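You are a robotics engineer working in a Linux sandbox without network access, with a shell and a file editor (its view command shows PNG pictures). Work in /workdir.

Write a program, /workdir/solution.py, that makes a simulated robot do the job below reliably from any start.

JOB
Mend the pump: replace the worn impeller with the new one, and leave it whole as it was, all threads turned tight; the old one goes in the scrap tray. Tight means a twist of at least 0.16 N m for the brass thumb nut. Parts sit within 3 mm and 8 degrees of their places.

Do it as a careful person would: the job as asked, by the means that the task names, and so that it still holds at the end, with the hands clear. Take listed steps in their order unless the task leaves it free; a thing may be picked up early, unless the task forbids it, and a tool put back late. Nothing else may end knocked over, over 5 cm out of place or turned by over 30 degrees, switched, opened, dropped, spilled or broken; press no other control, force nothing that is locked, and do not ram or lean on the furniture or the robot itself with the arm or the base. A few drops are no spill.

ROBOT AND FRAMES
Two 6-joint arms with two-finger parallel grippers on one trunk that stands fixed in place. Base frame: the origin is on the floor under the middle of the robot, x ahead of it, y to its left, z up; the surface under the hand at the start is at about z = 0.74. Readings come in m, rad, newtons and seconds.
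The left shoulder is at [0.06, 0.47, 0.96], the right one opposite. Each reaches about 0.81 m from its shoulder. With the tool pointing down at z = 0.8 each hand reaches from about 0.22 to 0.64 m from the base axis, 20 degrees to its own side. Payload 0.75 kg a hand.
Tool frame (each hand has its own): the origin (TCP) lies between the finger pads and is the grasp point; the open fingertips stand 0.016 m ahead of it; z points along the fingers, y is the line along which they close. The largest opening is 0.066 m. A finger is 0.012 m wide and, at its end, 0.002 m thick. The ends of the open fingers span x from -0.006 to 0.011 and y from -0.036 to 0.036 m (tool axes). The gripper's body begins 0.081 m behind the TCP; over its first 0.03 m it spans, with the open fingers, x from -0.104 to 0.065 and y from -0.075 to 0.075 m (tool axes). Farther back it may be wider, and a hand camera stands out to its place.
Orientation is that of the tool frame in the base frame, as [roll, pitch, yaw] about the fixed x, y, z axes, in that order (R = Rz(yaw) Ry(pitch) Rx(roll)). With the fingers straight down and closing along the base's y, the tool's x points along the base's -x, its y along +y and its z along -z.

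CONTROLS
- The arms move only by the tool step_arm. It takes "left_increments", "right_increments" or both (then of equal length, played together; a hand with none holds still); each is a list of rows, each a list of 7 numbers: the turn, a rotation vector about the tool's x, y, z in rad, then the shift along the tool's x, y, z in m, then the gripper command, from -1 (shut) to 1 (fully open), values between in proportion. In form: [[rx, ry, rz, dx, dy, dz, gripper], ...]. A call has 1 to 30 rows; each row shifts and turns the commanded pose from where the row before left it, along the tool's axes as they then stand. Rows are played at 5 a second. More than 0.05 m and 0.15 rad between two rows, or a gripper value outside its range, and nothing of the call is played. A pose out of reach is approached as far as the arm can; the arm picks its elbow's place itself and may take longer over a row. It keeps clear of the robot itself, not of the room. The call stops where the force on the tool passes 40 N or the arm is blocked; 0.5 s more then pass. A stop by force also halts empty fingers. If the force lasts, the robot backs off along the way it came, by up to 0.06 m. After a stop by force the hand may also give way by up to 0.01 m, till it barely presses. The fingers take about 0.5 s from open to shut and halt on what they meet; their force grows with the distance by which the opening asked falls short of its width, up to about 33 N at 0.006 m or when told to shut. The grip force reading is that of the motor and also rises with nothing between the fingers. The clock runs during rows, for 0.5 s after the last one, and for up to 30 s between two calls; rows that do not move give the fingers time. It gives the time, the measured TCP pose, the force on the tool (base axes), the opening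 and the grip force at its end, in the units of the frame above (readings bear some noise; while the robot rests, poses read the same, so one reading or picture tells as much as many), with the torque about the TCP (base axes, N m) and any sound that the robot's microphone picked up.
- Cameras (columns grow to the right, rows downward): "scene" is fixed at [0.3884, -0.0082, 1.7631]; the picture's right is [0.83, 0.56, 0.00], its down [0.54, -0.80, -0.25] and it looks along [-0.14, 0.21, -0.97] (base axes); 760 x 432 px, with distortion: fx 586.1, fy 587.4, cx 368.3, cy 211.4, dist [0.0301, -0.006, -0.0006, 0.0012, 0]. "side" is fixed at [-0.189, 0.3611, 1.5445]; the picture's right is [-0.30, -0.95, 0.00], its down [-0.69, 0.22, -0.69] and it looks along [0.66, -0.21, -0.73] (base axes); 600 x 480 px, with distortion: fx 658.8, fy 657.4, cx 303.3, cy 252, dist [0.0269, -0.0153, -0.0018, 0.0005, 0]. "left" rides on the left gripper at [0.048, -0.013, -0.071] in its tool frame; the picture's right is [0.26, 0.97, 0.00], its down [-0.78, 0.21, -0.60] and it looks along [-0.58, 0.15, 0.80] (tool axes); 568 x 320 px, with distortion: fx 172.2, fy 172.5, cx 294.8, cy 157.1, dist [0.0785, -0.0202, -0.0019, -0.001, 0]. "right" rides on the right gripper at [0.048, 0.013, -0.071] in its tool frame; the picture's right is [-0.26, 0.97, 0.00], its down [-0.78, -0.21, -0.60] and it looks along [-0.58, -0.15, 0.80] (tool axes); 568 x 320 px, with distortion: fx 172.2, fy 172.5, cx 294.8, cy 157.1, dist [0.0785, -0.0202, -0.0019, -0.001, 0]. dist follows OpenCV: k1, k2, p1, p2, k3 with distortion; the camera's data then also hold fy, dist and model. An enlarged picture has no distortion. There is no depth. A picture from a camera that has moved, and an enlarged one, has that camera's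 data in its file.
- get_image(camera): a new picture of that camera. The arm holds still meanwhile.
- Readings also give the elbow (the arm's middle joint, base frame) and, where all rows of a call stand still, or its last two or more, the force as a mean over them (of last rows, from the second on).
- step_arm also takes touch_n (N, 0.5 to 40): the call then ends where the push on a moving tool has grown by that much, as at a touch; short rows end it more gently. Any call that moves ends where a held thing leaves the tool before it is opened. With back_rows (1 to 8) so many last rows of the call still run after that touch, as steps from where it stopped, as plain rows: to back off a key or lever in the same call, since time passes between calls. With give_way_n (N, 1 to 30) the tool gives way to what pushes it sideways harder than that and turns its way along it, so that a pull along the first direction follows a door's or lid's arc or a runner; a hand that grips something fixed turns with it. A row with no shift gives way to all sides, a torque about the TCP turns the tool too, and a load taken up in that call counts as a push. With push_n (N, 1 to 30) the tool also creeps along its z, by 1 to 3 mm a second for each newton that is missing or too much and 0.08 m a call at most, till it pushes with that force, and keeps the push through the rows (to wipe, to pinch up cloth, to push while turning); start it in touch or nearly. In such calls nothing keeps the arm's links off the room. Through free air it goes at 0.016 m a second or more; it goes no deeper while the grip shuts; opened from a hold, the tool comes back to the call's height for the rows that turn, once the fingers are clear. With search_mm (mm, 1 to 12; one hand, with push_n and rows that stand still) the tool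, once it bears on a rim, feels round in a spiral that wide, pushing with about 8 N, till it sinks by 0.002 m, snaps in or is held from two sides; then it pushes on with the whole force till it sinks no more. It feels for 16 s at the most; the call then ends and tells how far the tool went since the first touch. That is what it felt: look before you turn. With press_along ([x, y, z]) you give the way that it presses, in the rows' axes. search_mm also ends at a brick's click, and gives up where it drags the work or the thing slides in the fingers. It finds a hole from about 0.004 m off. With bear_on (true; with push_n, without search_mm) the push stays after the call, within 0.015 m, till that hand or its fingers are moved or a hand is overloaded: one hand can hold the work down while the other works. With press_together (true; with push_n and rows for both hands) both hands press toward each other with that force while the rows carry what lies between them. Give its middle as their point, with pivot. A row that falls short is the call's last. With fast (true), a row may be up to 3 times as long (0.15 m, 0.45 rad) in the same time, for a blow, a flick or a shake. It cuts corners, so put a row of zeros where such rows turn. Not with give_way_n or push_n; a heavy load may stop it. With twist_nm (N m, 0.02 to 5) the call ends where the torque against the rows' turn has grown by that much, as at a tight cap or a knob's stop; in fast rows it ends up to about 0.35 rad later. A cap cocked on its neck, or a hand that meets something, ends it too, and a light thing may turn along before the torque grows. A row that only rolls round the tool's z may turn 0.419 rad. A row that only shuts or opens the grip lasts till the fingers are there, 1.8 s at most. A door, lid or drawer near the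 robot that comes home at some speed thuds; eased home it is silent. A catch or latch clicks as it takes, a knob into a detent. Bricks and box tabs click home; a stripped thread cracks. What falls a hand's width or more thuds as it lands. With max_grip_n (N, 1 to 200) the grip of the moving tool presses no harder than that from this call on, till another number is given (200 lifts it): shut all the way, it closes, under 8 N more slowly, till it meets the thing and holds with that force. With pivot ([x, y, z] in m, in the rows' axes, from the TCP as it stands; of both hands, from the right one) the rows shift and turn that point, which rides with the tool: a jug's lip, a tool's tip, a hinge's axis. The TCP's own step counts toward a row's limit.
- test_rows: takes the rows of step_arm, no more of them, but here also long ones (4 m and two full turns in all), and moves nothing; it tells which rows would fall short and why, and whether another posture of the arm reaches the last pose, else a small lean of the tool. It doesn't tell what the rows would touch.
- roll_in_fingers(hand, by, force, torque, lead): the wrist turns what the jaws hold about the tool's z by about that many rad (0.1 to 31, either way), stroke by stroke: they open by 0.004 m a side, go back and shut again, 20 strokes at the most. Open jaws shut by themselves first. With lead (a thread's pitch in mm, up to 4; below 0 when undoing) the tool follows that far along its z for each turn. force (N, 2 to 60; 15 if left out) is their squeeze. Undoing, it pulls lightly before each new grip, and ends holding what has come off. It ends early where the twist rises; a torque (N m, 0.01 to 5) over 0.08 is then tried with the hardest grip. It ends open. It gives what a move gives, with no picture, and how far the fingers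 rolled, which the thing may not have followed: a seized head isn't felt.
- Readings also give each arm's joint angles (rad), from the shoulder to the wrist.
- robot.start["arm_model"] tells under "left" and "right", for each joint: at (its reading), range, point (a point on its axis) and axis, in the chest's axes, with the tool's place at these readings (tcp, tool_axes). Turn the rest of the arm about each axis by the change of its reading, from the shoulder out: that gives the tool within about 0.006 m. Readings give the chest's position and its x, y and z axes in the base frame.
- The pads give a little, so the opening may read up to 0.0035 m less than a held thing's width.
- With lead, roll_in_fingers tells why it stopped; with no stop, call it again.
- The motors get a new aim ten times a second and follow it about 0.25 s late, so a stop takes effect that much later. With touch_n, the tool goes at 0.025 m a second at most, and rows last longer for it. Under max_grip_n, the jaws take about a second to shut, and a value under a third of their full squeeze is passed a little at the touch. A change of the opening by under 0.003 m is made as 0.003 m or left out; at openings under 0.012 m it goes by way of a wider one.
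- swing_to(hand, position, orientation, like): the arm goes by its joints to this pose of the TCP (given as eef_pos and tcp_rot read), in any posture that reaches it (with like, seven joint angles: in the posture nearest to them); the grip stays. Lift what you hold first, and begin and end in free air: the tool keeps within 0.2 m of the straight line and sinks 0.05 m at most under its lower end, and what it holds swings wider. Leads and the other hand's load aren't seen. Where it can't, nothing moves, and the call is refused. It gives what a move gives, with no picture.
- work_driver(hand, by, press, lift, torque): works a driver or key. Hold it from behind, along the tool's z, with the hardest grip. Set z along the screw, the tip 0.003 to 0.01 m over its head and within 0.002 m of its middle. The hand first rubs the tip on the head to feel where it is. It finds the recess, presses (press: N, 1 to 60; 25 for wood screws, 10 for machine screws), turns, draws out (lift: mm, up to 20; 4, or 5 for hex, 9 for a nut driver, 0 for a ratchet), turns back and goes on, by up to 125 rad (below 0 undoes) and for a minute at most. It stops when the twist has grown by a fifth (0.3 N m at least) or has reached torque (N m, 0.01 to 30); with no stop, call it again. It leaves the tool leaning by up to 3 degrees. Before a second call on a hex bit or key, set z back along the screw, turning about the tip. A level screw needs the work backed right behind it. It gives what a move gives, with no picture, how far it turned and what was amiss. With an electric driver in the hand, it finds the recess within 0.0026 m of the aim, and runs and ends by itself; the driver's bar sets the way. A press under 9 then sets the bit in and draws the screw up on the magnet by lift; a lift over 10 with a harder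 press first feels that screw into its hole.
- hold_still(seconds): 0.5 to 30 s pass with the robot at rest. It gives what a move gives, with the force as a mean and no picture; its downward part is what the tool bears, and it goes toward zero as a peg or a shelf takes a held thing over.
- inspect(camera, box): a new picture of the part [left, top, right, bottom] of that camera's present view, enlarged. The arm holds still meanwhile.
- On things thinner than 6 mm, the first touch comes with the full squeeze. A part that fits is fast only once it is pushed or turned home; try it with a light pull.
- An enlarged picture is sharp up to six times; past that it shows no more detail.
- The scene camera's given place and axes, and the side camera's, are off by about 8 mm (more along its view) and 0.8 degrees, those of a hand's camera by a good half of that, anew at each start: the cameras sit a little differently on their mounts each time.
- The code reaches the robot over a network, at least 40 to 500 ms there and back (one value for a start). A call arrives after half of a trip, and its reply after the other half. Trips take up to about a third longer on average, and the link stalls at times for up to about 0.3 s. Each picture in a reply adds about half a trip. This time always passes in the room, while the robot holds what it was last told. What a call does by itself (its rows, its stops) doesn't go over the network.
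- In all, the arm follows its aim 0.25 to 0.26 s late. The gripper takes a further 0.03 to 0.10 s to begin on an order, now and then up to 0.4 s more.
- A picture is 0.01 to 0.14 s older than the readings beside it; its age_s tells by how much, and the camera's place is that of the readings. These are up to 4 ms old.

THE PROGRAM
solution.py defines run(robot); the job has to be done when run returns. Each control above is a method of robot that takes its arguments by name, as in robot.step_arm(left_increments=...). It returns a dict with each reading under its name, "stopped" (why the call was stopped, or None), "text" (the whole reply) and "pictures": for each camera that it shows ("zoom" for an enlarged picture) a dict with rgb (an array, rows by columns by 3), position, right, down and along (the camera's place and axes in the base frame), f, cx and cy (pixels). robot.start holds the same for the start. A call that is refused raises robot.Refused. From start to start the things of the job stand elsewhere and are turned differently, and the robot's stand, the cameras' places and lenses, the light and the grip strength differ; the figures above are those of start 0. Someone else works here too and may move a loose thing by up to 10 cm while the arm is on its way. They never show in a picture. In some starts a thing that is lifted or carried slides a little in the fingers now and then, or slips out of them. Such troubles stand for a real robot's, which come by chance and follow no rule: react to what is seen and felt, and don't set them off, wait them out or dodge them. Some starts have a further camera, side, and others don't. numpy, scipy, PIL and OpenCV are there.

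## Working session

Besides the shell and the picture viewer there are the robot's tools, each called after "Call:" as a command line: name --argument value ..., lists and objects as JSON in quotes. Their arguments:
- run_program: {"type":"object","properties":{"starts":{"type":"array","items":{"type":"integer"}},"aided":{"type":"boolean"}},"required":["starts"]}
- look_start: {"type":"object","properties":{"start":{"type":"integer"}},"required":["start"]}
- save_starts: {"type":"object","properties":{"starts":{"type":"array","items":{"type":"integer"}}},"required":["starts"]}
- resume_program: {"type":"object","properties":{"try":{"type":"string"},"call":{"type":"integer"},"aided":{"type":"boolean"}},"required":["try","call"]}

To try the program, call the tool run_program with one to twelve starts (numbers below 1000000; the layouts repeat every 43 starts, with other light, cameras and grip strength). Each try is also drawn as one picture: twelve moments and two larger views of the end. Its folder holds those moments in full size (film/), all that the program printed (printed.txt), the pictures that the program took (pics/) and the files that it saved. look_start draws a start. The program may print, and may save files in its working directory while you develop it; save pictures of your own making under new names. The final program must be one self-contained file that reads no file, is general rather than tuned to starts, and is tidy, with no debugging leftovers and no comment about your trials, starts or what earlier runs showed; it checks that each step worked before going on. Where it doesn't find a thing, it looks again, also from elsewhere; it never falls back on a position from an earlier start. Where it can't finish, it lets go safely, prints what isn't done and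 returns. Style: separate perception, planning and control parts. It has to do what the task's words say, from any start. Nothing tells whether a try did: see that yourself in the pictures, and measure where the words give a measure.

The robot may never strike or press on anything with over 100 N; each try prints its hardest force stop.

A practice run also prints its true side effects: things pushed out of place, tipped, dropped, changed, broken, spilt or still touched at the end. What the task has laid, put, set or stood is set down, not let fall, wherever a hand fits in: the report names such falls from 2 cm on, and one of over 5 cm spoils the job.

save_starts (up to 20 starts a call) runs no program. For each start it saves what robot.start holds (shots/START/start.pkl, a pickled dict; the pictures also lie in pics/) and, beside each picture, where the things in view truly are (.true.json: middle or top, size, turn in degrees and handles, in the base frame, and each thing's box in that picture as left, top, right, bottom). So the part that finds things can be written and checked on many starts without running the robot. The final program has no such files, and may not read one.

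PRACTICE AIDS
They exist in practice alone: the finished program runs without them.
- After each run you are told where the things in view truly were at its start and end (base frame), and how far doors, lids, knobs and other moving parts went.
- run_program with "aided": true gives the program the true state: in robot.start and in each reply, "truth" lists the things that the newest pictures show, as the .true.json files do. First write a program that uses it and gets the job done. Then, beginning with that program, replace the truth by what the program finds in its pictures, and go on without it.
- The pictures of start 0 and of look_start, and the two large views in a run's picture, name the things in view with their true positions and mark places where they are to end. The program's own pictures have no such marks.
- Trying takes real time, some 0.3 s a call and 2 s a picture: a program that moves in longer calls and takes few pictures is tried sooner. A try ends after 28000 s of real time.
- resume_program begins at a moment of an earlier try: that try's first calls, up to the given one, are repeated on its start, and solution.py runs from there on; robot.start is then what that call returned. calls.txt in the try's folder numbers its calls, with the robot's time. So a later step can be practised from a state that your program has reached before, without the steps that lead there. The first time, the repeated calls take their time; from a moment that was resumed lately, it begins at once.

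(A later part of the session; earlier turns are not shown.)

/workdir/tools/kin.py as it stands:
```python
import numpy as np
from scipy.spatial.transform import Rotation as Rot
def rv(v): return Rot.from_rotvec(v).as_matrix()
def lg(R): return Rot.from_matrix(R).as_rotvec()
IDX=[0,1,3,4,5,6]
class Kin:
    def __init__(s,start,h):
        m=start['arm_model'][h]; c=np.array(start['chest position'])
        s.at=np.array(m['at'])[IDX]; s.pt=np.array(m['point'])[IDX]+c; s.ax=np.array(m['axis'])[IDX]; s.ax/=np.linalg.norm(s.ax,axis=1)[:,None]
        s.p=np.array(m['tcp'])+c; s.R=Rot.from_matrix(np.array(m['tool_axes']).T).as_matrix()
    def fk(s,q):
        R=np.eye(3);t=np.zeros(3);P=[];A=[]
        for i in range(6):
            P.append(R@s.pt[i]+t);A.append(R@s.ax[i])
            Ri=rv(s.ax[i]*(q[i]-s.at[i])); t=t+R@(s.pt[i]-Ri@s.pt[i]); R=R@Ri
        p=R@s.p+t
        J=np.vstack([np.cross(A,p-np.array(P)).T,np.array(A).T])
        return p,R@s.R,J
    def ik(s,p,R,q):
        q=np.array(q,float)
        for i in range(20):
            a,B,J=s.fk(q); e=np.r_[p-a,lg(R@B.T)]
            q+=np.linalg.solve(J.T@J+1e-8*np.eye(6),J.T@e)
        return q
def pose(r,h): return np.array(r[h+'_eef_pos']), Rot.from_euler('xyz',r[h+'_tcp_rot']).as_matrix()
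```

```bash
cd /workdir; cat src/fit.py src/parts.py src/find.py
```

```text
from geom import *

# ---------------------------------------------------------------------------
# Perception: fitting the edges of a known shape to pictures
# ---------------------------------------------------------------------------


class Shape:
    """A rigid thing: the edges that show in a picture and the solids that hide them."""

    STEP = 1.0 * MM

    def __init__(self):
        self.points = np.zeros((0, 3))
        self.tangents = np.zeros((0, 3))
        self.tags = np.zeros(0, object)
        self.rods = []
        self.solids = []

    def curve(self, points, tangents, tag=""):
        self.points = np.vstack([self.points, points])
        self.tangents = np.vstack([self.tangents, unit(np.asarray(tangents))])
        self.tags = np.r_[self.tags, [tag] * len(points)]

    def ring(self, radius, height, centre=(0, 0), tag=""):
        angles = np.linspace(0, 2 * np.pi, max(24, int(2 * np.pi * radius / self.STEP)), endpoint=False)
        c, s = np.cos(angles), np.sin(angles)
        self.curve(np.c_[centre[0] + radius * c, centre[1] + radius * s, height + 0 * c], np.c_[-s, c, 0 * c], tag)

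    def line(self, start, end, tag=""):
        start, end = np.asarray(start, float), np.asarray(end, float)
        count = max(6, int(length(end - start) / self.STEP))
        share = (np.arange(count)[:, None] + 1) / (count + 1)
        self.curve(start + share * (end - start), np.tile(end - start, (count, 1)), tag)

    def polygon(self, corners, tag=""):
        for start, end in zip(corners, np.roll(corners, -1, axis=0)):
            self.line(start, end, tag)

    def rod(self, start, end, radius, tag=""):
        """A cylinder's two outlines, which depend on where it is seen from."""
        self.rods.append((np.asarray(start, float), np.asarray(end, float), radius, tag))

    def solid(self, corners):
        planes = ConvexHull(np.asarray(corners, float)).equations
        self.solids.append(np.unique(planes.round(7), axis=0))

    def drum(self, profile, centre=(0, 0)):
        """A convex solid of revolution, given as (radius, height) pairs."""
        angles = np.linspace(0, 2 * np.pi, 24, endpoint=False)
        self.solid([polar(r, a, h) + [centre[0], centre[1], 0] for r, h in profile for a in angles])

    def block(self, low, high):
        self.solid([[x, y, z] for x in (low[0], high[0]) for y in (low[1], high[1]) for z in (low[2], high[2])])

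    def joined(self, other, pose=np.eye(4), edges=True):
        """A new shape: this one with another standing at a pose in its frame."""
        both = Shape()
        both.points, both.tangents, both.tags, both.rods = self.points, self.tangents, self.tags, list(self.rods)
        both.solids = self.solids + [planes @ inverse(pose) for planes in other.solids]
        if edges:
            both.points = np.vstack([self.points, apply(pose, other.points)])
            both.tangents = np.vstack([self.tangents, other.tangents @ pose[:3, :3].T])
            both.tags = np.r_[self.tags, other.tags]
            both.rods += [(apply(pose, a), apply(pose, b), r, tag) for a, b, r, tag in other.rods]
        return both

    def edges_from(self, eye):
        """Points, tangents and tags of all edges as seen from a point, hidden or not."""
        outlines = Shape()
        for start, end, radius, tag in self.rods:
            axis = unit(end - start)
            across = (eye - start) - ((eye - start) @ axis) * axis
            if length(across) > 1.5 * radius:
                cosine = radius / length(across)
                for side in (-1, 1):
                    out = cosine * unit(across) + side * np.sqrt(1 - cosine ** 2) * np.cross(axis, unit(across))
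                    outlines.line(start + radius * out, end + radius * out, tag)
        return (np.vstack([self.points, outlines.points]), np.vstack([self.tangents, outlines.tangents]),
                np.r_[self.tags, outlines.tags])

    def hides(self, eye, points, margin=-0.15 * MM):
        """Which of the points are hidden from the eye by the solids, grown by a margin."""
        hidden = np.zeros(len(points), bool)
        for planes in self.solids:
            outside = planes[:, :3] @ eye + planes[:, 3] - margin
            slope = (points - eye) @ planes[:, :3].T
            share = -outside / np.where(np.abs(slope) < 1e-12, 1e-12, slope)
            enter = np.where(slope < 0, share, 0).max(axis=1)
            leave = np.where(slope >= 0, share, 1).min(axis=1)
            hidden |= enter < np.minimum(leave, 1)
        return hidden


class View:
    """One picture with its lens, and the camera's pose in whatever frame the caller works in."""

    def __init__(self, picture, pose=None):
        self.rgb = np.ascontiguousarray(picture["rgb"], np.uint8)
        self.height, self.width = self.rgb.shape[:2]
        self.focal = np.array([picture["f"], picture.get("fy", picture["f"])])
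        self.centre = np.array([picture["cx"], picture["cy"]]) - 0.5
        self.dist = np.asarray(picture.get("dist", np.zeros(5)), float)
        axes = np.column_stack([picture["right"], picture["down"], picture["along"]])
        self.given_pose = pose_of(picture["position"], Rotation.from_matrix(axes).as_matrix())
        self.pose = self.given_pose if pose is None else pose
        self.lab = cv2.cvtColor(self.rgb.astype(np.float32) / 255, cv2.COLOR_RGB2Lab)
        self.smooth = cv2.GaussianBlur(self.lab, (0, 0), 0.8)

    def project(self, points):
        """Pixels of points given in the view's working frame; far off the picture if behind the lens."""
        local = apply(inverse(self.pose), points)
        flat = local[..., :2] / np.maximum(local[..., 2:], 1e-4)
        if self.dist.any():
            k1, k2, p1, p2 = self.dist[:4]
            x, y = flat[..., 0], flat[..., 1]
            r2 = np.minimum(x * x + y * y, 3.5)
            gain = 1 + k1 * r2 + k2 * r2 * r2
            flat = np.stack([x * gain + 2 * p1 * x * y + p2 * (r2 + 2 * x * x),
                             y * gain + p1 * (r2 + 2 * y * y) + 2 * p2 * x * y], axis=-1)
        return flat * self.focal + self.centre

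    def rays(self, pixels):
        flat = (np.asarray(pixels, float).reshape(-1, 2) - self.centre) / self.focal
        if self.dist.any():
            flat = cv2.undistortPoints(flat[:, None], np.eye(3), self.dist)[:, 0]
        return unit(np.c_[flat, np.ones(len(flat))]) @ self.pose[:3, :3].T

    def on_level(self, pixels, height):
        """Where the rays through these pixels meet a horizontal plane."""
        rays, eye = self.rays(pixels), self.pose[:3, 3]
        return eye + rays * ((height - eye[2]) / np.minimum(rays[:, 2], -1e-6))[:, None]

    def inside(self, pixels, border=0):
        return np.all((pixels >= border) & (pixels <= [self.width - 1 - border, self.height - 1 - border]), axis=-1)

    def sample(self, image, pixels):
        pixels = np.asarray(pixels, np.float32)
        return cv2.remap(image, pixels[..., 0], pixels[..., 1], cv2.INTER_LINEAR, borderMode=cv2.BORDER_REPLICATE)


class EdgeSearch:
    """The visible edge points of a shape in one view, each with the picture's edges found across it."""

    CANDIDATES = 4

    def __init__(self, view, shape, pose, others, reach):
        self.view = view
        eye = apply(inverse(pose), view.pose[:3, 3])
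        points, tangents, tags = shape.edges_from(eye)
        pixels = view.project(apply(pose, points))
        keep = view.inside(pixels, 3)
        keep[keep] = ~shape.hides(eye, points[keep])
        for other, other_pose, margin in others:
            into = inverse(other_pose)
            keep[keep] = ~other.hides(apply(into, view.pose[:3, 3]), apply(into @ pose, points[keep]), margin)
        self.kept = keep
        self.points, self.tags, self.pixels = points[keep], tags[keep], pixels[keep]
        along = unit(view.project(apply(pose, self.points + 1e-4 * tangents[keep])) - self.pixels)
        self.normals = along[:, ::-1] * [-1, 1]
        self.offsets = self.strengths = np.zeros((0, self.CANDIDATES))
        if len(self.points):
            self.find_edges(along, int(np.ceil(reach)) + 2)

    def find_edges(self, along, reach):
        steps = np.arange(-reach, reach + 1.0)
        lines = self.pixels[:, None] + steps[None, :, None] * self.normals[:, None]
        profile = np.mean([self.view.sample(self.view.smooth, lines + side * along[:, None])
                           for side in (-1.5, 0, 1.5)], axis=0)
        slope = np.linalg.norm(profile[:, 2:] - profile[:, :-2], axis=2) / 2
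        slope /= 0.5 + np.minimum(profile[:, 1:-1, 0], 60) / 100
        before, middle, after = slope[:, :-2], slope[:, 1:-1], slope[:, 2:]
        peaks = np.where((middle >= before) & (middle > after), middle, 0)
        fine = steps[2:-2] + 0.5 * (before - after) / np.minimum(before - 2 * middle + after, -1e-6)
        best = np.argsort(-peaks, axis=1)[:, :self.CANDIDATES]
        peaks = np.take_along_axis(peaks, best, axis=1)
        self.offsets = np.take_along_axis(fine, best, axis=1)
        self.strengths = peaks ** 4 / (peaks ** 4 + 0.9 ** 4) * (0.6 + 0.4 * peaks / (peaks + 3))

    def travel(self, pose):
        """How far each point lies across its edge at this pose, in pixels from where the search was made."""
        return np.sum((self.view.project(apply(pose, self.points)) - self.pixels) * self.normals, axis=1)

    def match(self, pose, spread):
        """For each point the miss to the edges near it and how much that counts."""
        misses = self.offsets - self.travel(pose)[:, None]
        weights = self.strengths * np.exp(-0.5 * np.minimum((misses / spread) ** 2, 50))
        total = weights.sum(axis=1)
        return (weights * misses).sum(axis=1) / (total + 1e-9), total / (total + 0.15), weights.max(axis=1)

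    def jacobian(self, pose):
        here = self.travel(pose)
        return np.column_stack([(self.travel(nudged(pose, 1e-6 * step)) - here) / 1e-6 for step in np.eye(6)])


class Fit:
    """A shape's pose as found in pictures; support is the share of its visible edges that were seen."""

    def __init__(self, pose, information, searches):
        self.pose, self.information, self.searches = pose, information, searches
        self.hits = np.concatenate([s.match(pose, 1.5)[2] for s in searches])
        self.tags = np.concatenate([s.tags for s in searches])
        self.count = len(self.hits)
        self.support = float(self.hits.sum() / max(self.count, 1))

    def support_of(self, *tags):
        hits = self.hits[np.isin(self.tags, tags)]
        return float(hits.mean()) if len(hits) > 5 else np.nan


def fit_shape(views, shape, guess, doubt, others=(), reach=12.0, prior=None):
    """Pull a shape (or one for each view) onto the views' edges. doubt: the guess's standard error as a twist."""
    shapes = shape if isinstance(shape, list) else [shape] * len(views)
    prior = guess if prior is None else prior
    stiffness = np.diag(1 / np.asarray(doubt, float) ** 2)
    pose, information = guess, stiffness
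    spread = max(reach / 2, 1.0)
    while True:
        searches = [EdgeSearch(view, seen, pose, others, 2 * spread + 2) for view, seen in zip(views, shapes)]
        jacobians = [search.jacobian(pose) for search in searches]
        for _ in range(6):
            information, pull = stiffness.copy(), stiffness @ twist_between(pose, prior)
            for search, jacobian in zip(searches, jacobians):
                miss, weight, _ = search.match(pose, spread)
                weighted = jacobian.T * (weight / (4 * spread ** 2))
                information += weighted @ jacobian
                pull += weighted @ miss
            pose = nudged(pose, np.linalg.solve(information, pull))
        if spread <= 1.0:
            return Fit(pose, information, searches)
        spread = max(spread / 1.7, 1.0)
from fit import *

# ---------------------------------------------------------------------------
# Perception: the parts. Each stands on its own origin with z up; the pump's
# origin is the middle of its flange's top face, with the spout toward -x.
# ---------------------------------------------------------------------------

FLANGE_HEIGHT = 104 * MM
STUDS = [polar(52 * MM, angle * DEG) for angle in (0, 115, -115)]
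EAR_HEIGHT = 8 * MM
NUT_HEIGHT = 33 * MM
COVER_HEIGHT = 56 * MM
IMPELLER_HEIGHT = 28 * MM
SHOULDER_HEIGHT = 3 * MM
SHAFT_HEIGHT = 24 * MM
STUD_HEIGHT = 20 * MM


def mm(*values):
    return np.array(values, float) * MM


def rectangle(x, y, height):
    return mm((x, y, height), (-x, y, height), (-x, -y, height), (x, -y, height))


def nut_shape():
    nut = Shape()
    nut.ring(11.6 * MM, NUT_HEIGHT, tag="head")
    nut.ring(3 * MM, NUT_HEIGHT, tag="bore")
    nut.ring(11.6 * MM, 21.1 * MM, tag="neck")
    nut.ring(6.7 * MM, 0, tag="foot")
    nut.rod(mm(0, 0, 0), mm(0, 0, 21), 6.7 * MM, "shank")
    nut.drum(mm((11.6, 21.1), (11.6, 33)))
    nut.drum(mm((6.7, 0), (6.7, 22)))
    return nut


def cover_shape():
    cover = Shape()
    dome = mm((39.9, 0), (39.95, 19.9), (36, 26), (16, 29))
    for radius, height in dome[:3]:
        cover.ring(radius, height, tag="dome")
    cover.drum(dome)
    cover.ring(11.3 * MM, COVER_HEIGHT, tag="inlet")
    cover.ring(16.1 * MM, 55 * MM, tag="inlet")
    cover.drum(mm((16.1, 20), (16.1, 55), (15, 56)))
    for stud in STUDS:
        cover.ring(10.4 * MM, EAR_HEIGHT, stud, "ear")
        cover.ring(10.4 * MM, 0, stud, "ear")
        cover.drum(mm((10.4, 0), (10.4, 8)), stud)
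        cover.solid(mm(*[(x, y, z) for x in (36, 48) for y in (-7, 7) for z in (0, 8)]) @ rot_z(np.arctan2(stud[1], stud[0])).T)
    angles = np.linspace(0, 2 * np.pi, 48, endpoint=False)
    mouth = mm(*[(-72, 8.65 * np.cos(a), 12.2 + 8.65 * np.sin(a)) for a in angles])
    cover.curve(mouth, np.roll(mouth, 1, axis=0) - np.roll(mouth, -1, axis=0), "spout")
    cover.rod(mm(-41, 0, 12.2), mm(-72, 0, 12.2), 8.65 * MM, "spout")
    cover.solid(np.vstack([mouth[::2], mouth[::2] * [0, 1, 1]]))
    return cover


def body_shape():
    body = Shape()
    body.ring(62.9 * MM, -1.1 * MM, tag="flange")
    body.ring(62.9 * MM, -10.2 * MM, tag="flange")
    body.drum(mm((62, 0), (62.9, -1.1), (62.9, -10.2)))
    body.drum(mm((48, -10), (48, -100)))
    body.block(mm(-62.5, -27.5, -72), mm(0, 27.5, -34))
    body.polygon(rectangle(64.8, 69.8, -99.5), "plate")
    return body


def impeller_shape():
    impeller = Shape()
    impeller.ring(28 * MM, 0, tag="disc")
    impeller.ring(28 * MM, 2.6 * MM, tag="disc")
    impeller.drum(mm((28, 0), (28, 2.6)))
    impeller.ring(9.5 * MM, 26.7 * MM, tag="hub")
    impeller.ring(8.6 * MM, IMPELLER_HEIGHT, tag="hub")
    impeller.rod(mm(0, 0, 12), mm(0, 0, 26), 9.5 * MM, "hub")
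    impeller.drum(mm((9.5, 0), (9.5, 26.7), (8.6, 28)))
    impeller.polygon(rectangle(4.25, 4.25, 28), "bore")
    for vane in range(8):
        middle = np.array([polar((12.3 + 15 * share) * MM, (45 * vane + 0.8 + 41.5 * share) * DEG, 11.75 * MM)
                           for share in np.linspace(0, 1, 16)])
        along = unit(np.gradient(middle, axis=0))
        for side in (-1, 1):
            impeller.curve(middle + side * 0.8 * MM * np.cross(UP, along), along, "vane")
    return impeller


def seat_shape():
    """What the cover hides of the flange: the O-ring and the studs."""
    seat = Shape()
    seat.ring(34.5 * MM, 1.2 * MM, tag="ring")
    seat.ring(31.2 * MM, 1.8 * MM, tag="ring")
    for stud in STUDS:
        seat.rod(stud, stud + mm(0, 0, 19), 3 * MM, "stud")
        seat.ring(2.6 * MM, STUD_HEIGHT, stud, "stud")
        seat.drum(mm((2.9, 0), (2.9, 19), (2.5, 19.9)), stud)
    return seat


def shaft_shape():
    shaft = Shape()
    shaft.ring(9.05 * MM, SHOULDER_HEIGHT, tag="shoulder")
    shaft.drum(mm((9.05, 0), (9.05, 3)))
    foot, neck, tip = rectangle(4, 4, 3), rectangle(4, 4, 21), rectangle(2.65, 2.65, 24)
    shaft.polygon(neck, "shaft")
    shaft.polygon(tip, "shaft")
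    for corners in zip(foot, neck, tip):
        shaft.line(*corners[:2], "shaft")
        shaft.line(*corners[1:], "shaft")
    shaft.solid(np.vstack([foot, neck, tip]))
    return shaft


def finger_shape(opening):
    """Both fingers in the tool's frame."""
    fingers = Shape()
    for side in (-1, 1):
        def at(*corners):
            return (mm(*corners) + [0, opening / 2, 0]) * [1, side, 1]
        tip_near, tip_far, heel, back_tip, back = at((8.3, 0, 15.8), (-1.23, 0, 15.8), (-10.36, 2.45, -10),
                                                     (8.82, 2.76, 14), (14.76, 15.19, -15))
        fingers.line(tip_near, tip_far, "tip")
        fingers.line(tip_far, heel, "tip")
        fingers.line(back_tip, back, "tip")
        fingers.solid(at((8.4, 0, 15.8), (-1.23, 0, 15.8), (8.4, 1.9, 15.8), (-1.23, 1.9, 15.8),
                         (19.4, 5, -37.5), (19.4, 24.8, -37.5), (-20, 5, -37.5), (-20, 24.8, -37.5)))
        fingers.solid(at(*[(x, y, z) for y in (5.5, 32) for x, z in
                           ((19, -36), (27, -40), (32.5, -48), (32.5, -56), (26, -62), (-27, -62), (-20, -36))]))
    return fingers


NUT, COVER, IMPELLER = nut_shape(), cover_shape(), impeller_shape()
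BODY, SEAT, SHAFT = body_shape(), seat_shape(), shaft_shape()
from parts import *

# ---------------------------------------------------------------------------
# Perception: finding a shape whose place is only roughly known
# ---------------------------------------------------------------------------


class EdgeMap:
    """For each of eight directions, how near each pixel lies to an edge that faces that way."""

    WAYS = 8

    def __init__(self, view, slack):
        self.view = view
        across = cv2.Sobel(view.smooth, cv2.CV_32F, 1, 0, scale=1 / 8)
        downward = cv2.Sobel(view.smooth, cv2.CV_32F, 0, 1, scale=1 / 8)
        xx, xy, yy = [(a * b).sum(axis=2) for a, b in ((across, across), (across, downward), (downward, downward))]
        facing = 0.5 * np.arctan2(2 * xy, xx - yy)
        slope = np.sqrt(xx + yy) / (0.5 + np.minimum(view.smooth[..., 0], 60) / 100)
        strength = slope ** 3 / (slope ** 3 + 1.3 ** 3)
        size = 2 * int(round(slack)) + 1
        layers = []
        for way in range(self.WAYS):
            layer = strength * np.cos(facing - np.pi * way / self.WAYS) ** 8
            layer = cv2.dilate(layer.astype(np.float32), cv2.getStructuringElement(cv2.MORPH_ELLIPSE, (size, size)))
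            layers.append(cv2.GaussianBlur(layer, (0, 0), 0.4 + slack / 2))
        layers = np.array(layers)
        self.layers = layers - 0.5 * np.roll(layers, self.WAYS // 2, axis=0)

    def scores(self, shape, pose, shifts, count=160, others=()):
        """How well the shape's edges are met with the shape at this pose plus each of the shifts."""
        view = self.view
        eye = apply(inverse(pose), view.pose[:3, 3])
        points, tangents, _ = shape.edges_from(eye)
        seen = ~shape.hides(eye, points)
        points, tangents = apply(pose, points[seen]), tangents[seen] @ pose[:3, :3].T
        for other, other_pose, margin in others:
            into = inverse(other_pose)
            seen = ~other.hides(apply(into, view.pose[:3, 3]), apply(into, points), margin)
            points, tangents = points[seen], tangents[seen]
        total = np.zeros(len(shifts))
        chosen = np.unique(np.linspace(0, len(points) - 1, min(count, len(points))).astype(int))
        for point, tangent in zip(points[chosen], tangents[chosen]):
            along = view.project(point + 1e-4 * tangent) - view.project(point)
            way = int(round(np.arctan2(along[0], -along[1]) / np.pi * self.WAYS)) % self.WAYS
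            pixels = view.project(point + shifts)
            inside = view.inside(pixels)
            columns, rows = np.rint(pixels[inside]).astype(int).T
            total[inside] += self.layers[way, rows, columns]
        return total / max(len(chosen), 1)


def level_grid(reach, step):
    """Horizontal shifts that cover a disc."""
    line = np.arange(-reach, reach + step / 2, step)
    shifts = np.array([(x, y, 0) for x in line for y in line])
    return shifts[np.linalg.norm(shifts, axis=1) <= reach + 1e-9]


def pixel_size(view, point):
    return apply(inverse(view.pose), point)[2] / view.focal[0]


def search(view, shape, guess, reach, step, turns=(0,), others=(), keep=1):
    """The best places for a shape on the guess's level, within reach of it: (score, pose), best first."""
    edges = EdgeMap(view, 0.5 * step / pixel_size(view, guess[:3, 3]))
    shifts = level_grid(reach, step)
    poses = [nudged(guess, np.r_[0, 0, 0, 0, 0, turn]) for turn in turns]
    scores = np.array([edges.scores(shape, pose, shifts, others=others) for pose in poses])
    best, found = scores.max(axis=0), []
    for _ in range(keep):
        at = best.argmax()
        found.append((best[at], shifted(poses[scores[:, at].argmax()], shifts[at])))
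        best[np.linalg.norm(shifts - shifts[at], axis=1) < 4 * step] = -1
    return found
```

```bash
cd /workdir; cat src/kin.py src/arm.py
```

```text
from geom import *

# ---------------------------------------------------------------------------
# Planning: the arm's kinematics and their calibration
# ---------------------------------------------------------------------------

MOVING_JOINTS = [0, 1, 3, 4, 5, 6]


class Chain:
    """The arm as its motors report it: waist, shoulder, elbow and a spherical wrist."""

    def __init__(self, start, side):
        model = start["arm_model"][side]
        points = np.array(model["point"])[MOVING_JOINTS]
        at = np.array(model["at"])[MOVING_JOINTS]
        self.limits = np.array(model["range"])[MOVING_JOINTS]
        self.shoulder = points[1] + np.round(start["chest position"], 3)
        upper, fore = points[2] - points[1], points[4] - points[2]
        self.upper, self.fore, self.hand = length(upper), length(fore), length(model["tcp"] - points[4])
        self.crank = at[2] - np.arccos(unit(upper) @ unit(fore))
        mirror = np.sign(model["axis"][0][2])
        self.signs = np.array([mirror, 1, 1, mirror, 1, mirror])

    def links(self, joints):
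        """The elbow, the wrist and the tool's pose."""
        waist, shoulder, elbow, roll, pitch, spin = joints * self.signs
        heading = rot_z(waist)
        elbow_at = self.shoulder + heading @ rot([0, shoulder + self.crank, 0]) @ UP * self.upper
        forearm = heading @ rot([0, shoulder + elbow, 0])
        wrist_at = elbow_at + forearm[:, 2] * self.fore
        axes = forearm @ rot_z(roll) @ rot([0, pitch, 0]) @ rot_z(spin)
        return elbow_at, wrist_at, pose_of(wrist_at + axes[:, 2] * self.hand, axes)

    def forward(self, joints):
        return self.links(joints)[2]

    def inverse(self, pose):
        """Joint angles with the elbow up; a pose out of reach gives the stretched arm."""
        wrist = pose[:3, 3] - pose[:3, 2] * self.hand - self.shoulder
        waist = np.arctan2(wrist[1], wrist[0])
        cosine = (wrist @ wrist - self.upper ** 2 - self.fore ** 2) / (2 * self.upper * self.fore)
        bend = np.arccos(np.clip(cosine, -1, 1))
        raised = np.arctan2(self.fore * np.sin(bend), self.upper + self.fore * np.cos(bend))
        shoulder = np.arctan2(np.hypot(wrist[0], wrist[1]), wrist[2]) - raised - self.crank
        elbow = bend + self.crank
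        rest = (rot_z(waist) @ rot([0, shoulder + elbow, 0])).T @ pose[:3, :3]
        roll, pitch = np.arctan2(rest[1, 2], rest[0, 2]), np.arccos(np.clip(rest[2, 2], -1, 1))
        return np.array([waist, shoulder, elbow, roll, pitch, np.arctan2(rest[2, 1], -rest[2, 0])]) * self.signs


class Calibration:
    """Where the tool truly is: offsets of the joints, of the arm's stand and of the camera on the hand."""

    JOINT_DOUBT = np.array([0.02, 0.02, 0.02, 0.06, 0.05, 0.03])
    STAND_DOUBT = np.array([0.012, 0.012, 0.006, 0.01, 0.01, 0.02])
    SIGHT_NOISE = np.array([0.25 * MM] * 3 + [0.12 * DEG] * 3)

    def __init__(self, chain, mount):
        self.chain = chain
        self.first_mount, self.mount_doubt = mount, np.array([4 * MM] * 3 + [0.5 * DEG] * 3)
        self.sightings = []
        self.set_values(np.zeros(18))

    def set_values(self, values):
        self.values = values
        self.offsets = values[:6]
        self.stand = nudged(pose_of(self.chain.shoulder), values[6:12]) @ pose_of(-self.chain.shoulder)
        self.mount = nudged(self.first_mount, values[12:])

    def set_mount(self, mount):
        self.first_mount, self.mount_doubt = mount, np.array([0.15 * MM] * 3 + [0.12 * DEG] * 3)
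        self.set_values(np.r_[self.values[:12], np.zeros(6)])

    def tool(self, joints):
        return self.stand @ self.chain.forward(joints + self.offsets)

    def camera(self, joints):
        return self.tool(joints) @ self.mount

    def joints(self, pose):
        return self.chain.inverse(inverse(self.stand) @ pose) - self.offsets

    def add_sighting(self, joints, landmark, seen, information):
        """The landmark, whose true pose is known, was seen at a pose in the camera's frame."""
        spread = np.linalg.inv(information) + np.diag(self.SIGHT_NOISE ** 2)
        self.sightings.append((joints, landmark, seen, np.linalg.cholesky(np.linalg.inv(spread)).T))
        self.solve()

    def misfit(self, values):
        self.set_values(values)
        misses = [weight @ twist_between(landmark, self.camera(joints) @ seen)
                  for joints, landmark, seen, weight in self.sightings]
        softened = [miss / (1 + miss @ miss / 36) ** 0.25 for miss in misses]
        return np.concatenate(softened + [values / np.r_[self.JOINT_DOUBT, self.STAND_DOUBT, self.mount_doubt]])

    def solve(self):
        self.set_values(least_squares(self.misfit, self.values, x_scale=1e-3, max_nfev=30).x)
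from find import *
from kin import *

# ---------------------------------------------------------------------------
# Control: one arm with its gripper and camera
# ---------------------------------------------------------------------------

FULL_OPENING = 66 * MM


def take_view(robot, camera, lens, points=None):
    """A new picture; with points, enlarged to the part of the lens's view that holds them."""
    if points is None:
        reply = robot.get_image(camera=camera)
    else:
        size = np.array([lens.width, lens.height])
        pixels = np.clip(lens.project(points), 0, size)
        low, high = pixels.min(axis=0), pixels.max(axis=0)
        span = size * np.clip(((high - low) / size).max(), 1 / 6, 1)
        corner = np.clip((low + high - span) / 2, 0, size - span)
        reply = robot.inspect(camera=camera, box=[int(edge) for edge in np.r_[corner, corner + span]])
    return View(next(iter(reply["pictures"].values())), lens.pose)


def ball(centre, radius):
    """Points that outline a ball."""
    ways = np.array([(x, y, z) for x in (-1, 0, 1) for y in (-1, 0, 1) for z in (-1, 0, 1)])
    return centre + radius * unit(ways)


class Arm:
    """Poses are true poses of the tool; joints are as the motors report them, aim as they are commanded."""

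    def __init__(self, robot, side):
        self.robot, self.side = robot, side
        self.chain = Chain(robot.start, side)
        self.read(robot.start)
        self.lens = View(robot.start["pictures"][side])
        self.read_mount = inverse(self.chain.forward(self.joints)) @ self.lens.given_pose
        self.calibration = Calibration(self.chain, self.read_mount)
        self.aim = self.joints + np.mean(self.friction(self.joints), axis=0)
        self.asked_opening = FULL_OPENING
        self.pairs = []

    def read(self, reply):
        angles = reply[self.side + "_tcp_rot"]
        pose = pose_of(reply[self.side + "_eef_pos"], Rotation.from_euler("xyz", angles).as_matrix())
        self.joints = self.chain.inverse(pose)
        self.opening = reply[self.side + "_grip_width"]
        self.reply = reply
        return reply

    @property
    def pose(self):
        return self.calibration.tool(self.joints)

    def friction(self, joints):
        """How far each joint's aim must lead before the joint moves: (downward, upward)."""
        reach = length(self.chain.forward(joints)[:2, 3] - self.chain.shoulder[:2])
        half = np.array([3.1, 8 + 24 * reach, 6.3, 2.2, 3.6, 2.2]) * 1e-3
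        sag = np.array([0, -35 * reach, -3, 0, 0, 0]) * 1e-3
        return sag - half, sag + half

    def play(self, aims, **options):
        """Send aims for the joints as rows; a stop ends the series."""
        steps = []
        for before, after in zip([self.aim] + list(aims), aims):
            twist = twist_between(self.chain.forward(before), self.chain.forward(after))
            count = int(max(length(twist[:3]) / 0.045, length(twist[3:]) / 0.145)) + 1
            poses = [self.chain.forward(before + (after - before) * k / count) for k in range(count + 1)]
            steps += [inverse(first) @ second for first, second in zip(poses, poses[1:])]
        grip = float(np.clip(2 * self.asked_opening / FULL_OPENING - 1, -1, 1))
        rows = [[*map(float, rot_vector(step[:3, :3])), *map(float, step[:3, 3]), grip] for step in steps]
        for first in range(0, len(rows), 30):
            self.read(self.robot.step_arm(**{self.side + "_increments": rows[first:first + 30]}, **options))
            if self.reply["stopped"]:
                self.aim = self.joints + np.mean(self.friction(self.joints), axis=0)
                return self.reply["stopped"]
        self.aim = np.array(aims[-1])
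        return None

    def follow(self, path, free=True, **options):
        """Go through a list of joint positions, leading each joint by its friction."""
        start, before, lead, aims = self.joints, self.joints, self.aim - self.joints, []
        heading = np.zeros(6)
        for joints in path:
            low, high = self.friction(joints)
            step = joints - before
            heading = np.where(np.abs(step) > 1e-4, np.sign(step), heading)
            lead = np.where(heading > 0, np.maximum(high, lead), np.where(heading < 0, np.minimum(low, lead), lead))
            aims.append(joints + lead)
            before = joints
        stopped = self.play(aims + aims[-1:] * 2, **options)
        if free and not stopped:
            sliding = heading * (self.joints - (path[-3] if len(path) > 2 else start)) > 3e-3
            self.aim += 0.6 * sliding * (self.joints + np.where(heading > 0, high, low) - self.aim)
        return stopped

    def line_to(self, pose, step=0.02):
        """Joint positions that carry the tool along a straight line."""
        start = self.pose
        twist = twist_between(start, pose)
        count = int(np.ceil(max(length(twist[:3]) / step, length(twist[3:]) / 0.12, 1)))
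        return [self.calibration.joints(nudged(start, twist * (k + 1) / count)) for k in range(count)]

    def sweep_to(self, joints):
        """Joint positions on the straight way in joint space."""
        count = int(np.ceil(max(np.abs(joints - self.joints) @ [4.5, 4.5, 4, 2, 2, 0.7] * 4,
                                np.abs(joints - self.joints).sum() / 0.13, 1)))
        return [self.joints + (joints - self.joints) * (k + 1) / count for k in range(count)]

    def move(self, pose, step=0.02, **options):
        return self.follow(self.line_to(pose, step), **options)

    def settle(self, pose, tolerance=0.5 * MM, height=1.0 * MM, tries=25):
        """Friction makes the joints land a little off: nudge the fewest of them until the tool is there."""
        scale = np.array([tolerance, tolerance, height, 0.7 * DEG, 0.7 * DEG, 0.7 * DEG])
        for _ in range(tries):
            miss = twist_between(self.pose, pose) / scale
            if max(length(miss[:2]), abs(miss[2]), length(miss[3:5]), abs(miss[5])) < 1:
                return True
            effect = np.column_stack([twist_between(self.pose, self.calibration.tool(self.joints + 1e-5 * joint))
                                      for joint in np.eye(6)]) / 1e-5 / scale[:, None]
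            plans = []
            for pattern in range(1, 64):
                chosen = np.array([pattern >> joint & 1 for joint in range(6)], bool)
                change = np.linalg.lstsq(effect * chosen, miss, rcond=None)[0] * chosen
                scatter = np.sum((effect * chosen * 1.2e-3) ** 2)
                plans.append((np.sum((effect @ change - miss) ** 2) + scatter, pattern, change))
            self.follow([self.joints + min(plans)[2]])
        return False

    def grip(self, opening, force=None):
        self.asked_opening = opening
        self.play([self.aim] * 2, **({} if force is None else {"max_grip_n": force}))

    def look(self, points=None):
        """A picture of the hand's camera, enlarged to the given points of the world."""
        self.lens.pose = self.calibration.camera(self.joints)
        view = take_view(self.robot, self.side, self.lens, points)
        view.joints = self.joints_in(view)
        view.pose = self.calibration.camera(view.joints)
        return view

    def joints_in(self, view):
        """The joints at the moment of a picture. Its given place differs from the readings by two fixed shifts."""
        read, given = self.chain.forward(self.joints), view.given_pose @ inverse(self.read_mount)
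        self.pairs.append((np.c_[read[:3, :3], np.eye(3)], given[:3, 3] - read[:3, 3]))
        terms, gaps = map(np.concatenate, zip(*self.pairs))
        shifts = np.linalg.solve(terms.T @ terms + 0.01 * np.eye(6), terms.T @ gaps)
        return self.chain.inverse(shifted(given, -self.pairs[-1][0] @ shifts))
```

```bash
cd /workdir; cat tools/explib.py; cat tools/build.py tools/resume.py tools/showlog.py tools/stowed.py tools/truth.py tools/vis.py tools/mont.py
```

```text
import pickle
np.set_printoptions(suppress=True,linewidth=200,precision=4)
LOG=[]; TXT=open('log.txt','w')
def say(*a): print(*a,file=TXT,flush=True)
def down(yaw,lean=0,heading=0): return rot(rot_z(heading)@[0,-lean,0])@rot_z(yaw)@np.diag([-1.,1,-1])
def truth(r,name): return [t for t in r['truth'] if t['name']==name]
def keep(view,tag,**k):
    LOG.append(dict(tag=tag,rgb=view.rgb,focal=view.focal,centre=view.centre,dist=view.dist,pose=view.pose,given=view.given_pose,joints=getattr(view,'joints',None),**k)); return view
def dump(**k): pickle.dump(dict(log=LOG,**k),open('log.pkl','wb'))
def tw(a,b): t=twist_between(a,b); return np.r_[t[:3]*1e3,t[3:]/DEG].round(2)
def state(a,tag=''):
    r=a.reply; s=a.side
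    say(tag,'t',r['t'],'pos',(a.pose[:3,3]*1e3).round(1),'lead',((a.aim-a.joints)*1e3).round(0),'spin %.3f'%a.joints[5],'F',r[s+'_ft_force'],'T',r[s+'_torque'],'w',r[s+'_grip_width'],'ff',r[s+'_finger_force'],r['stopped'] or '')
def extra(a):
    say('   |',' / '.join(l for l in a.reply['text'].split('\n') if not l.startswith(('left_','right_','chest','t:','left joints','right joints'))))
PUMP=BODY.joined(COVER)
for st in STUDS: PUMP=PUMP.joined(NUT,pose_of(st+[0,0,EAR_HEIGHT]))
def hand_eye(a):
    views,shapes=[],[]
    for w in (66,44,20):
        a.grip(w*MM); v=a.look(apply(a.pose,mm((0,-52,15),(0,52,15),(15,0,-15),(-10,0,20)))); v.pose=np.eye(4); views.append(v); shapes.append(finger_shape(a.opening)); keep(v,'fing',w=a.opening)
    f=fit_shape(views,shapes,inverse(a.read_mount),[4*MM]*3+[.6*DEG]*3,reach=24)
    say('handeye',f.support,tw(a.read_mount,inverse(f.pose)))
    a.calibration.set_mount(inverse(f.pose)); a.grip(FULL_OPENING)
def sight(a,pump,shape=None,first=False,tag='cal'):
    shape=shape or PUMP
    v=a.look(ball(pump[:3,3]+[0,0,.01],.11 if first else .075))
    others=[(finger_shape(a.opening),a.calibration.tool(v.joints),1.5*MM)]
    g=pump
    if first: sc,g=search(v,shape,pump,.045,.003,others=others)[0]
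    f=fit_shape([v],shape,g,[8*MM]*3+[4*DEG]*3,others,reach=20 if len(a.calibration.sightings)<3 else 10)
    keep(v,tag,fit=f.pose,w=a.opening,tool=a.calibration.tool(v.joints))
    say('sight',round(f.support,2),f.count,tw(pump,f.pose))
    if f.support>.55: a.calibration.add_sighting(v.joints,pump,inverse(v.pose)@f.pose,f.information)
def calibrate(a,pump):
    c=pump[:3,3]; h=np.arctan2(*(c-a.chain.shoulder)[1::-1])
    first=True
    for back,side,up,yaw,lean in ((0,0,.16,0,0),(.01,0,.13,1.2,0),(0,0,.12,2.2,0),(.05,0,.12,0,.3),(0,0,.12,-1.2,0),(0,0,.11,-2.2,0)):
        R=down(h+yaw,lean,h); p=c+[0,0,up]+rot_z(h)@[-back-.02,side,0]-rot_z(h+yaw)@[.03,0,0]
        a.follow(a.sweep_to(a.calibration.joints(pose_of(p,R)))); sight(a,pump,first=first); first=False
    say('cal',a.calibration.values*1e3)
def true_pump(r):
    t=truth(r,'worn impeller')[0]; return pose_of([*t['centre'][:2],.844],rot_z((truth(r,'black pump cover')[0]['yaw']+90)*DEG))
def tt(a,cam='side'):
    r=a.robot.get_image(camera=cam); say('   truth',[(t['name'][:9],t['centre'],t.get('yaw'),t.get('tilt')) for t in r['truth'] if 'nut' in t['name'] or 'cover' in t['name'] or 'imp' in t['name']]); return r
def held(a): return apply(a.pose,ball(mm(0,0,20),32*MM))
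def relax(a):
    lo,hi=a.friction(a.joints); a.play([a.joints+(lo+hi)/2]*2)
def spin(a,to,step=.4,**k):
    n=max(1,int(np.ceil(abs(to-a.aim[5])/step))); aims=[np.r_[a.aim[:5],a.aim[5]+(to-a.aim[5])*(i+1)/n] for i in range(n)]
    return a.play(aims+aims[-1:],**k)
def setup(robot):
    L,R=Arm(robot,'left'),Arm(robot,'right')
    pump=true_pump(robot.start); c=pump[:3,3]
    R.follow(R.sweep_to(R.chain.inverse(pose_of([0.25,-0.45,1.05],down(0.)))))
    a=L; h=np.arctan2(*(c-a.chain.shoulder)[1::-1])
    a.follow(a.sweep_to(a.chain.inverse(pose_of([0.34,0.40,.98],down(0.))))); state(a)
    hand_eye(a); calibrate(a,pump)
    return L,R,pump,h
def tool_at(a,p,spin_,lean=0):
    h=np.arctan2(*(p-a.chain.shoulder)[1::-1]); T=pose_of(p,down(h,lean,h)); q=a.calibration.joints(T)
    return T@pose_of(rotation=rot_z((spin_-q[5])*a.chain.signs[5]))
def turn_about(a,centre,angle,step=.1,**k):
    """turn the aim about a vertical axis"""
    lead=a.aim-a.calibration.joints(a.planned); n=max(1,int(np.ceil(abs(angle)/step))); aims=[]
    for i in range(n):
        T=pose_of(centre)@pose_of(rotation=rot_z(angle*(i+1)/n))@pose_of(-centre)@a.planned; aims.append(a.calibration.joints(T)+lead)
    a.planned=T; return a.play(aims+aims[-1:]*2,**k)
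def nut_truth(a,p):
    r=a.robot.inspect(camera=a.side,box=[200,80,400,220]); t=[t for t in r['truth'] if 'nut' in t['name'] and length(np.array(t['centre'][:2])-p[:2])<.02]
    keep(View(r['pictures']['zoom']),'nt')
    return (t[0]['centre'][2],t[0]['yaw'],t[0]['tilt']) if t else None
def about(T,centre,angle,rise=0): return pose_of(centre+[0,0,rise])@pose_of(rotation=rot_z(angle))@pose_of(-centre)@T
def arc(a,T,centre,angle,rise=0,free=True):
    n=int(np.ceil(abs(angle)/.135)); return a.follow([a.calibration.joints(about(T,centre,angle*(i+1)/n,rise*(i+1)/n)) for i in range(n)],free=free)
def grasp_pose(p,yaw,lean=0): return pose_of(p,down(yaw,lean,yaw))@pose_of([-3.6*MM,0,-15.8*MM+abs(np.tan(lean))*4.7*MM])
def head(a,p): return np.arctan2(*(p-a.chain.shoulder)[1::-1])
def go(a,T): 
    st=a.follow(a.sweep_to(a.calibration.joints(T)))
    if st: say('STOP',st)
def come_down(a,T,tol=.6*MM):
    a.move(shifted(T,[0,0,.02])); a.settle(shifted(T,[0,0,.02]),1*MM,2*MM); a.move(T,.005); ok=a.settle(T,tol); relax(a); return ok
def unscrew(a,top,pump):
    h=head(a,top); y=h+2.75; y+=wrap(yaw_of(pump)+22.5*DEG-y,45*DEG); 
    if y>h+2.95: y-=45*DEG
    S=315*DEG
    if y-S<h-2.95: S-=45*DEG
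    T=grasp_pose(top-[0,0,11*MM],y-S); go(a,shifted(T,[0,0,.06])); a.grip(.032); come_down(a,T); turned=0
    for i in range(12):
        a.grip(0,60); w=a.opening; rise=S/2/np.pi*1.25*MM*(turned<34); st=arc(a,a.pose,top,S,rise,False); turned+=S; state(a,'turned %.1f w0 %.1f'%(turned/2/np.pi,w*1e3))
        if turned>6*2*np.pi:
            z=a.pose[2,3]; a.move(shifted(a.pose,[0,0,.010]),.005,free=False); state(a,'pull')
            if a.pose[2,3]>z+.005: break
        relax(a); a.grip(.032); T=shifted(T,[0,0,rise]); arc(a,about(T,top,S),top,-S); a.settle(T,.8*MM); relax(a)
    a.move(shifted(a.pose,[0,0,.012]),.005); a.move(shifted(a.pose,[0,0,.05])); state(a,'lifted')
def inhand(a,shape,guess,tag,r=32*MM,c=(0,0,0.02)):
    v=a.look(ball(apply(a.pose@guess,c),r)); T=a.calibration.tool(v.joints)
    f=fit_shape([v],shape,T@guess,[3*MM]*3+[5*DEG,5*DEG,5*DEG],[(finger_shape(a.opening),T,1*MM)],reach=16)
    keep(v,tag,fit=f.pose,tool=T,w=a.opening); say('inhand',round(f.support,2),f.count,tw(T@guess,f.pose),np.sqrt(np.diag(np.linalg.inv(f.information)))*[1e3,1e3,1e3,57,57,57]); return inverse(T)@f.pose
def set_down(a,G,p):
    """G: part in tool"""
    h=head(a,p); R=down(h); R=rot(np.cross(R@G[:3,2],UP))@R; T=pose_of(p-R@G[:3,3],R)
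    go(a,pose_of([*T[:2,3],.98],R)); a.move(shifted(T,[0,0,.02])); a.settle(shifted(T,[0,0,.006]),2*MM); state(a,'above %.1f'%(T[2,3]*1e3))
    for i in range(4):
        a.move(shifted(T,[0,0,.003-.002*i]),free=False); state(a,'down')
    relax(a); a.grip(a.opening+.014); keep(a.look(held(a)),'released'); a.move(shifted(a.pose,[0,0,.03]),.01); a.move(pose_of([*T[:2,3],.98],R))

def run(robot):
    try: main(robot)
    finally: dump(**KEEP)
KEEP={}
def revive(robot):
    now=robot.start; robot.start=dict(STATE['start'],pictures={k:dict(p,rgb=np.zeros(p['shape'],np.uint8)) for k,p in STATE['lens'].items()})
    a=Arm(robot,'left'); a.read_mount=STATE['read_mount']; a.calibration.set_mount(STATE['mount']); a.calibration.set_values(STATE['cal']); a.aim=STATE['aim']
    a.asked_opening=STATE.get('asked',FULL_OPENING); a.read(robot.hold_still(seconds=.5)); return a
def store(a,**k): KEEP.update(cal=a.calibration.values,mount=a.calibration.first_mount,aim=a.aim,read_mount=a.read_mount,asked=a.asked_opening,**k)
import sys,re
mods=sys.argv[1:]
out=[]
for m in mods:
    s=open(m if m.endswith('.py') else f'/workdir/src/{m}.py').read()
    s=re.sub(r'(?m)^from (geom|fit|parts|find|kin|arm|plan|see|job|world) import \*\n','',s).strip('\n')
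    out.append(s)
open('/workdir/solution.py','w').write('\n\n\n'.join(out)+'\n')
"""resume.py RUN : writes tmp/state.py with the arm state saved by that run"""
import sys,pickle,base64
d=pickle.load(open(f'/workdir/runs/{sys.argv[1]}/log.pkl','rb')); d.pop('log')
st=pickle.load(open(f'/workdir/shots/{sys.argv[1].split("start")[1]}/start.pkl','rb'))
lens={k:{a:b for a,b in p.items() if a!='rgb'}|{'shape':p['rgb'].shape} for k,p in st['pictures'].items()}
d['start']={k:v for k,v in st.items() if k!='pictures'}; d['lens']=lens
open('/workdir/tmp/state.py','w').write('import base64\nSTATE=pickle.loads(base64.b64decode(%r))\n'%base64.b64encode(pickle.dumps(d)))
import sys; sys.path[:0]=['/workdir/src','/workdir/tools']
from vis import *
run=sys.argv[1]; cols=int(sys.argv[2]); scale=float(sys.argv[3]); tags=sys.argv[4:]
L=pickle.load(open(f'/workdir/runs/{run}/log.pkl','rb'))['log']
def ok(i,e): return any((e['tag']==t) or (t.isdigit() and int(t)==i) for t in tags) if tags else True
E=[(i,e) for i,e in enumerate(L) if 'rgb' in e and ok(i,e)]
mont([((e['rgb'][:,:,::-1]/255.)**.7*255).astype(np.uint8) for i,e in E],cols,'/workdir/tmp/m.png',scale,[f"{i} {e['tag']}" for i,e in E])
from vis import *
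from find import *
from truth import things
PUMP=BODY.joined(COVER)
for st in STUDS: PUMP=PUMP.joined(NUT,pose_of(st+[0,0,EAR_HEIGHT]))
STOWED=(0,1,2,3,4,5,6,8,10,17,18,21)
def stowed(s,cam='scene'):
    L=loadlog(f'020_start{s}')['log']; t=things(s); c=t['black pump cover']; yaw=(c['yaw']+90)*DEG
    pump=pose_of([*(t['nuts'][0]['centre'][:2])[:0],*(np.mean([n['centre'][:2] for n in t['nuts']],0)-(rot_z(yaw)@np.mean(STUDS,0))[:2]),.844],rot_z(yaw))
    e=[e for e in L if e['tag']==cam+'zoom'][0]; z=logview(e); f=fit_shape([z],PUMP,pose_of(e['fit'][:3,3],rot_z(yaw_of(e['fit']))),[8*MM]*3+[1*DEG]*3,reach=10)
    v=logview([e for e in L if e['tag']==cam][0]); v.pose=pump@inverse(f.pose)@v.pose; return v,pump,t,f.support
import json,glob,pickle,numpy as np
def things(s):
    out={}
    for f in sorted(glob.glob(f'/workdir/shots/{s}/pics/*.true.json')):
        for t in json.load(open(f))['things']:
            k=t['name']
            if 'nut' in k:
                l=out.setdefault('nuts',[])
                if not any(np.allclose(u['centre'],t['centre'],atol=.002) for u in l): l.append(t)
            else: out[k]=t
    return out
def start(s): return pickle.load(open(f'/workdir/shots/{s}/start.pkl','rb'))
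import sys,json,cv2,numpy as np,pickle
sys.path[:0]=['/workdir/src','/workdir/tools']
np.set_printoptions(suppress=True,linewidth=200,precision=4)
from mont import mont
def loadpic(path):
    d=json.load(open(path[:-4]+'.json')); d['rgb']=cv2.imread(path)[:,:,::-1]; return d
def draw(view,fits,scale=2,gamma=0.7,k=0):
    from geom import apply
    im=((view.rgb[:,:,::-1]/255.)**gamma*255).astype(np.uint8)
    im=cv2.resize(im,None,fx=scale,fy=scale,interpolation=cv2.INTER_CUBIC)
    for f in fits:
        for s in f.searches:
            if s.view is not view: continue
            px=view.project(apply(f.pose,s.points)); w=s.match(f.pose,1.5)[2]
            for p,ww in zip(px,w):
                x,y=((p+.5)*scale-.5); 
                cv2.circle(im,(int(x*16),int(y*16)),14,(0,255,0) if ww>.3 else (0,0,255),-1,cv2.LINE_AA,4)
    return im
def logview(e):
    from fit import View
    from geom import pose_of
    G=e['given']; v=View(dict(rgb=e['rgb'],f=e['focal'][0],fy=e['focal'][1],cx=e['centre'][0]+.5,cy=e['centre'][1]+.5,dist=e['dist'],position=G[:3,3],right=G[:3,0],down=G[:3,1],along=G[:3,2]),e['pose']); v.joints=e['joints']; return v
def loadlog(run): return pickle.load(open(f'/workdir/runs/{run}/log.pkl','rb'))
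def rectify(v,pose,z,half,res):
    from geom import apply
    g=np.arange(-half,half,res); X,Y=np.meshgrid(g,-g); P=apply(pose,np.stack([X,Y,0*X+z],-1)); im=v.sample(v.rgb[:,:,::-1].copy(),v.project(P))
    for t in np.arange(-int(half/.005),int(half/.005)+1)*.005:
        k=int(round((t+half)/res)); 
        if k<len(g): im[k,::6]=(255,0,0) if t else (0,0,255); im[::6,k]=(255,0,0) if t else (0,0,255)
    return im
import sys, cv2, numpy as np
def mont(ims, cols, out, scale=1.0, labels=None):
    ims=[cv2.imread(i) if isinstance(i,str) else i for i in ims]
    ims=[cv2.resize(i,None,fx=scale,fy=scale,interpolation=cv2.INTER_AREA if scale<1 else cv2.INTER_CUBIC) if scale!=1 else i for i in ims]
    h=max(i.shape[0] for i in ims); w=max(i.shape[1] for i in ims)
    rows=(len(ims)+cols-1)//cols
    M=np.zeros((rows*h,cols*w,3),np.uint8)
    for k,i in enumerate(ims):
        r,c=divmod(k,cols); M[r*h:r*h+i.shape[0],c*w:c*w+i.shape[1]]=i
        if labels: cv2.putText(M,str(labels[k]),(c*w+3,r*h+16),0,0.55,(0,255,255),2)
    cv2.imwrite(out,M)
if __name__=='__main__':
    mont(sys.argv[4:],int(sys.argv[2]),sys.argv[1],float(sys.argv[3]),[s.split('/')[-1][:-4] for s in sys.argv[4:]])
```

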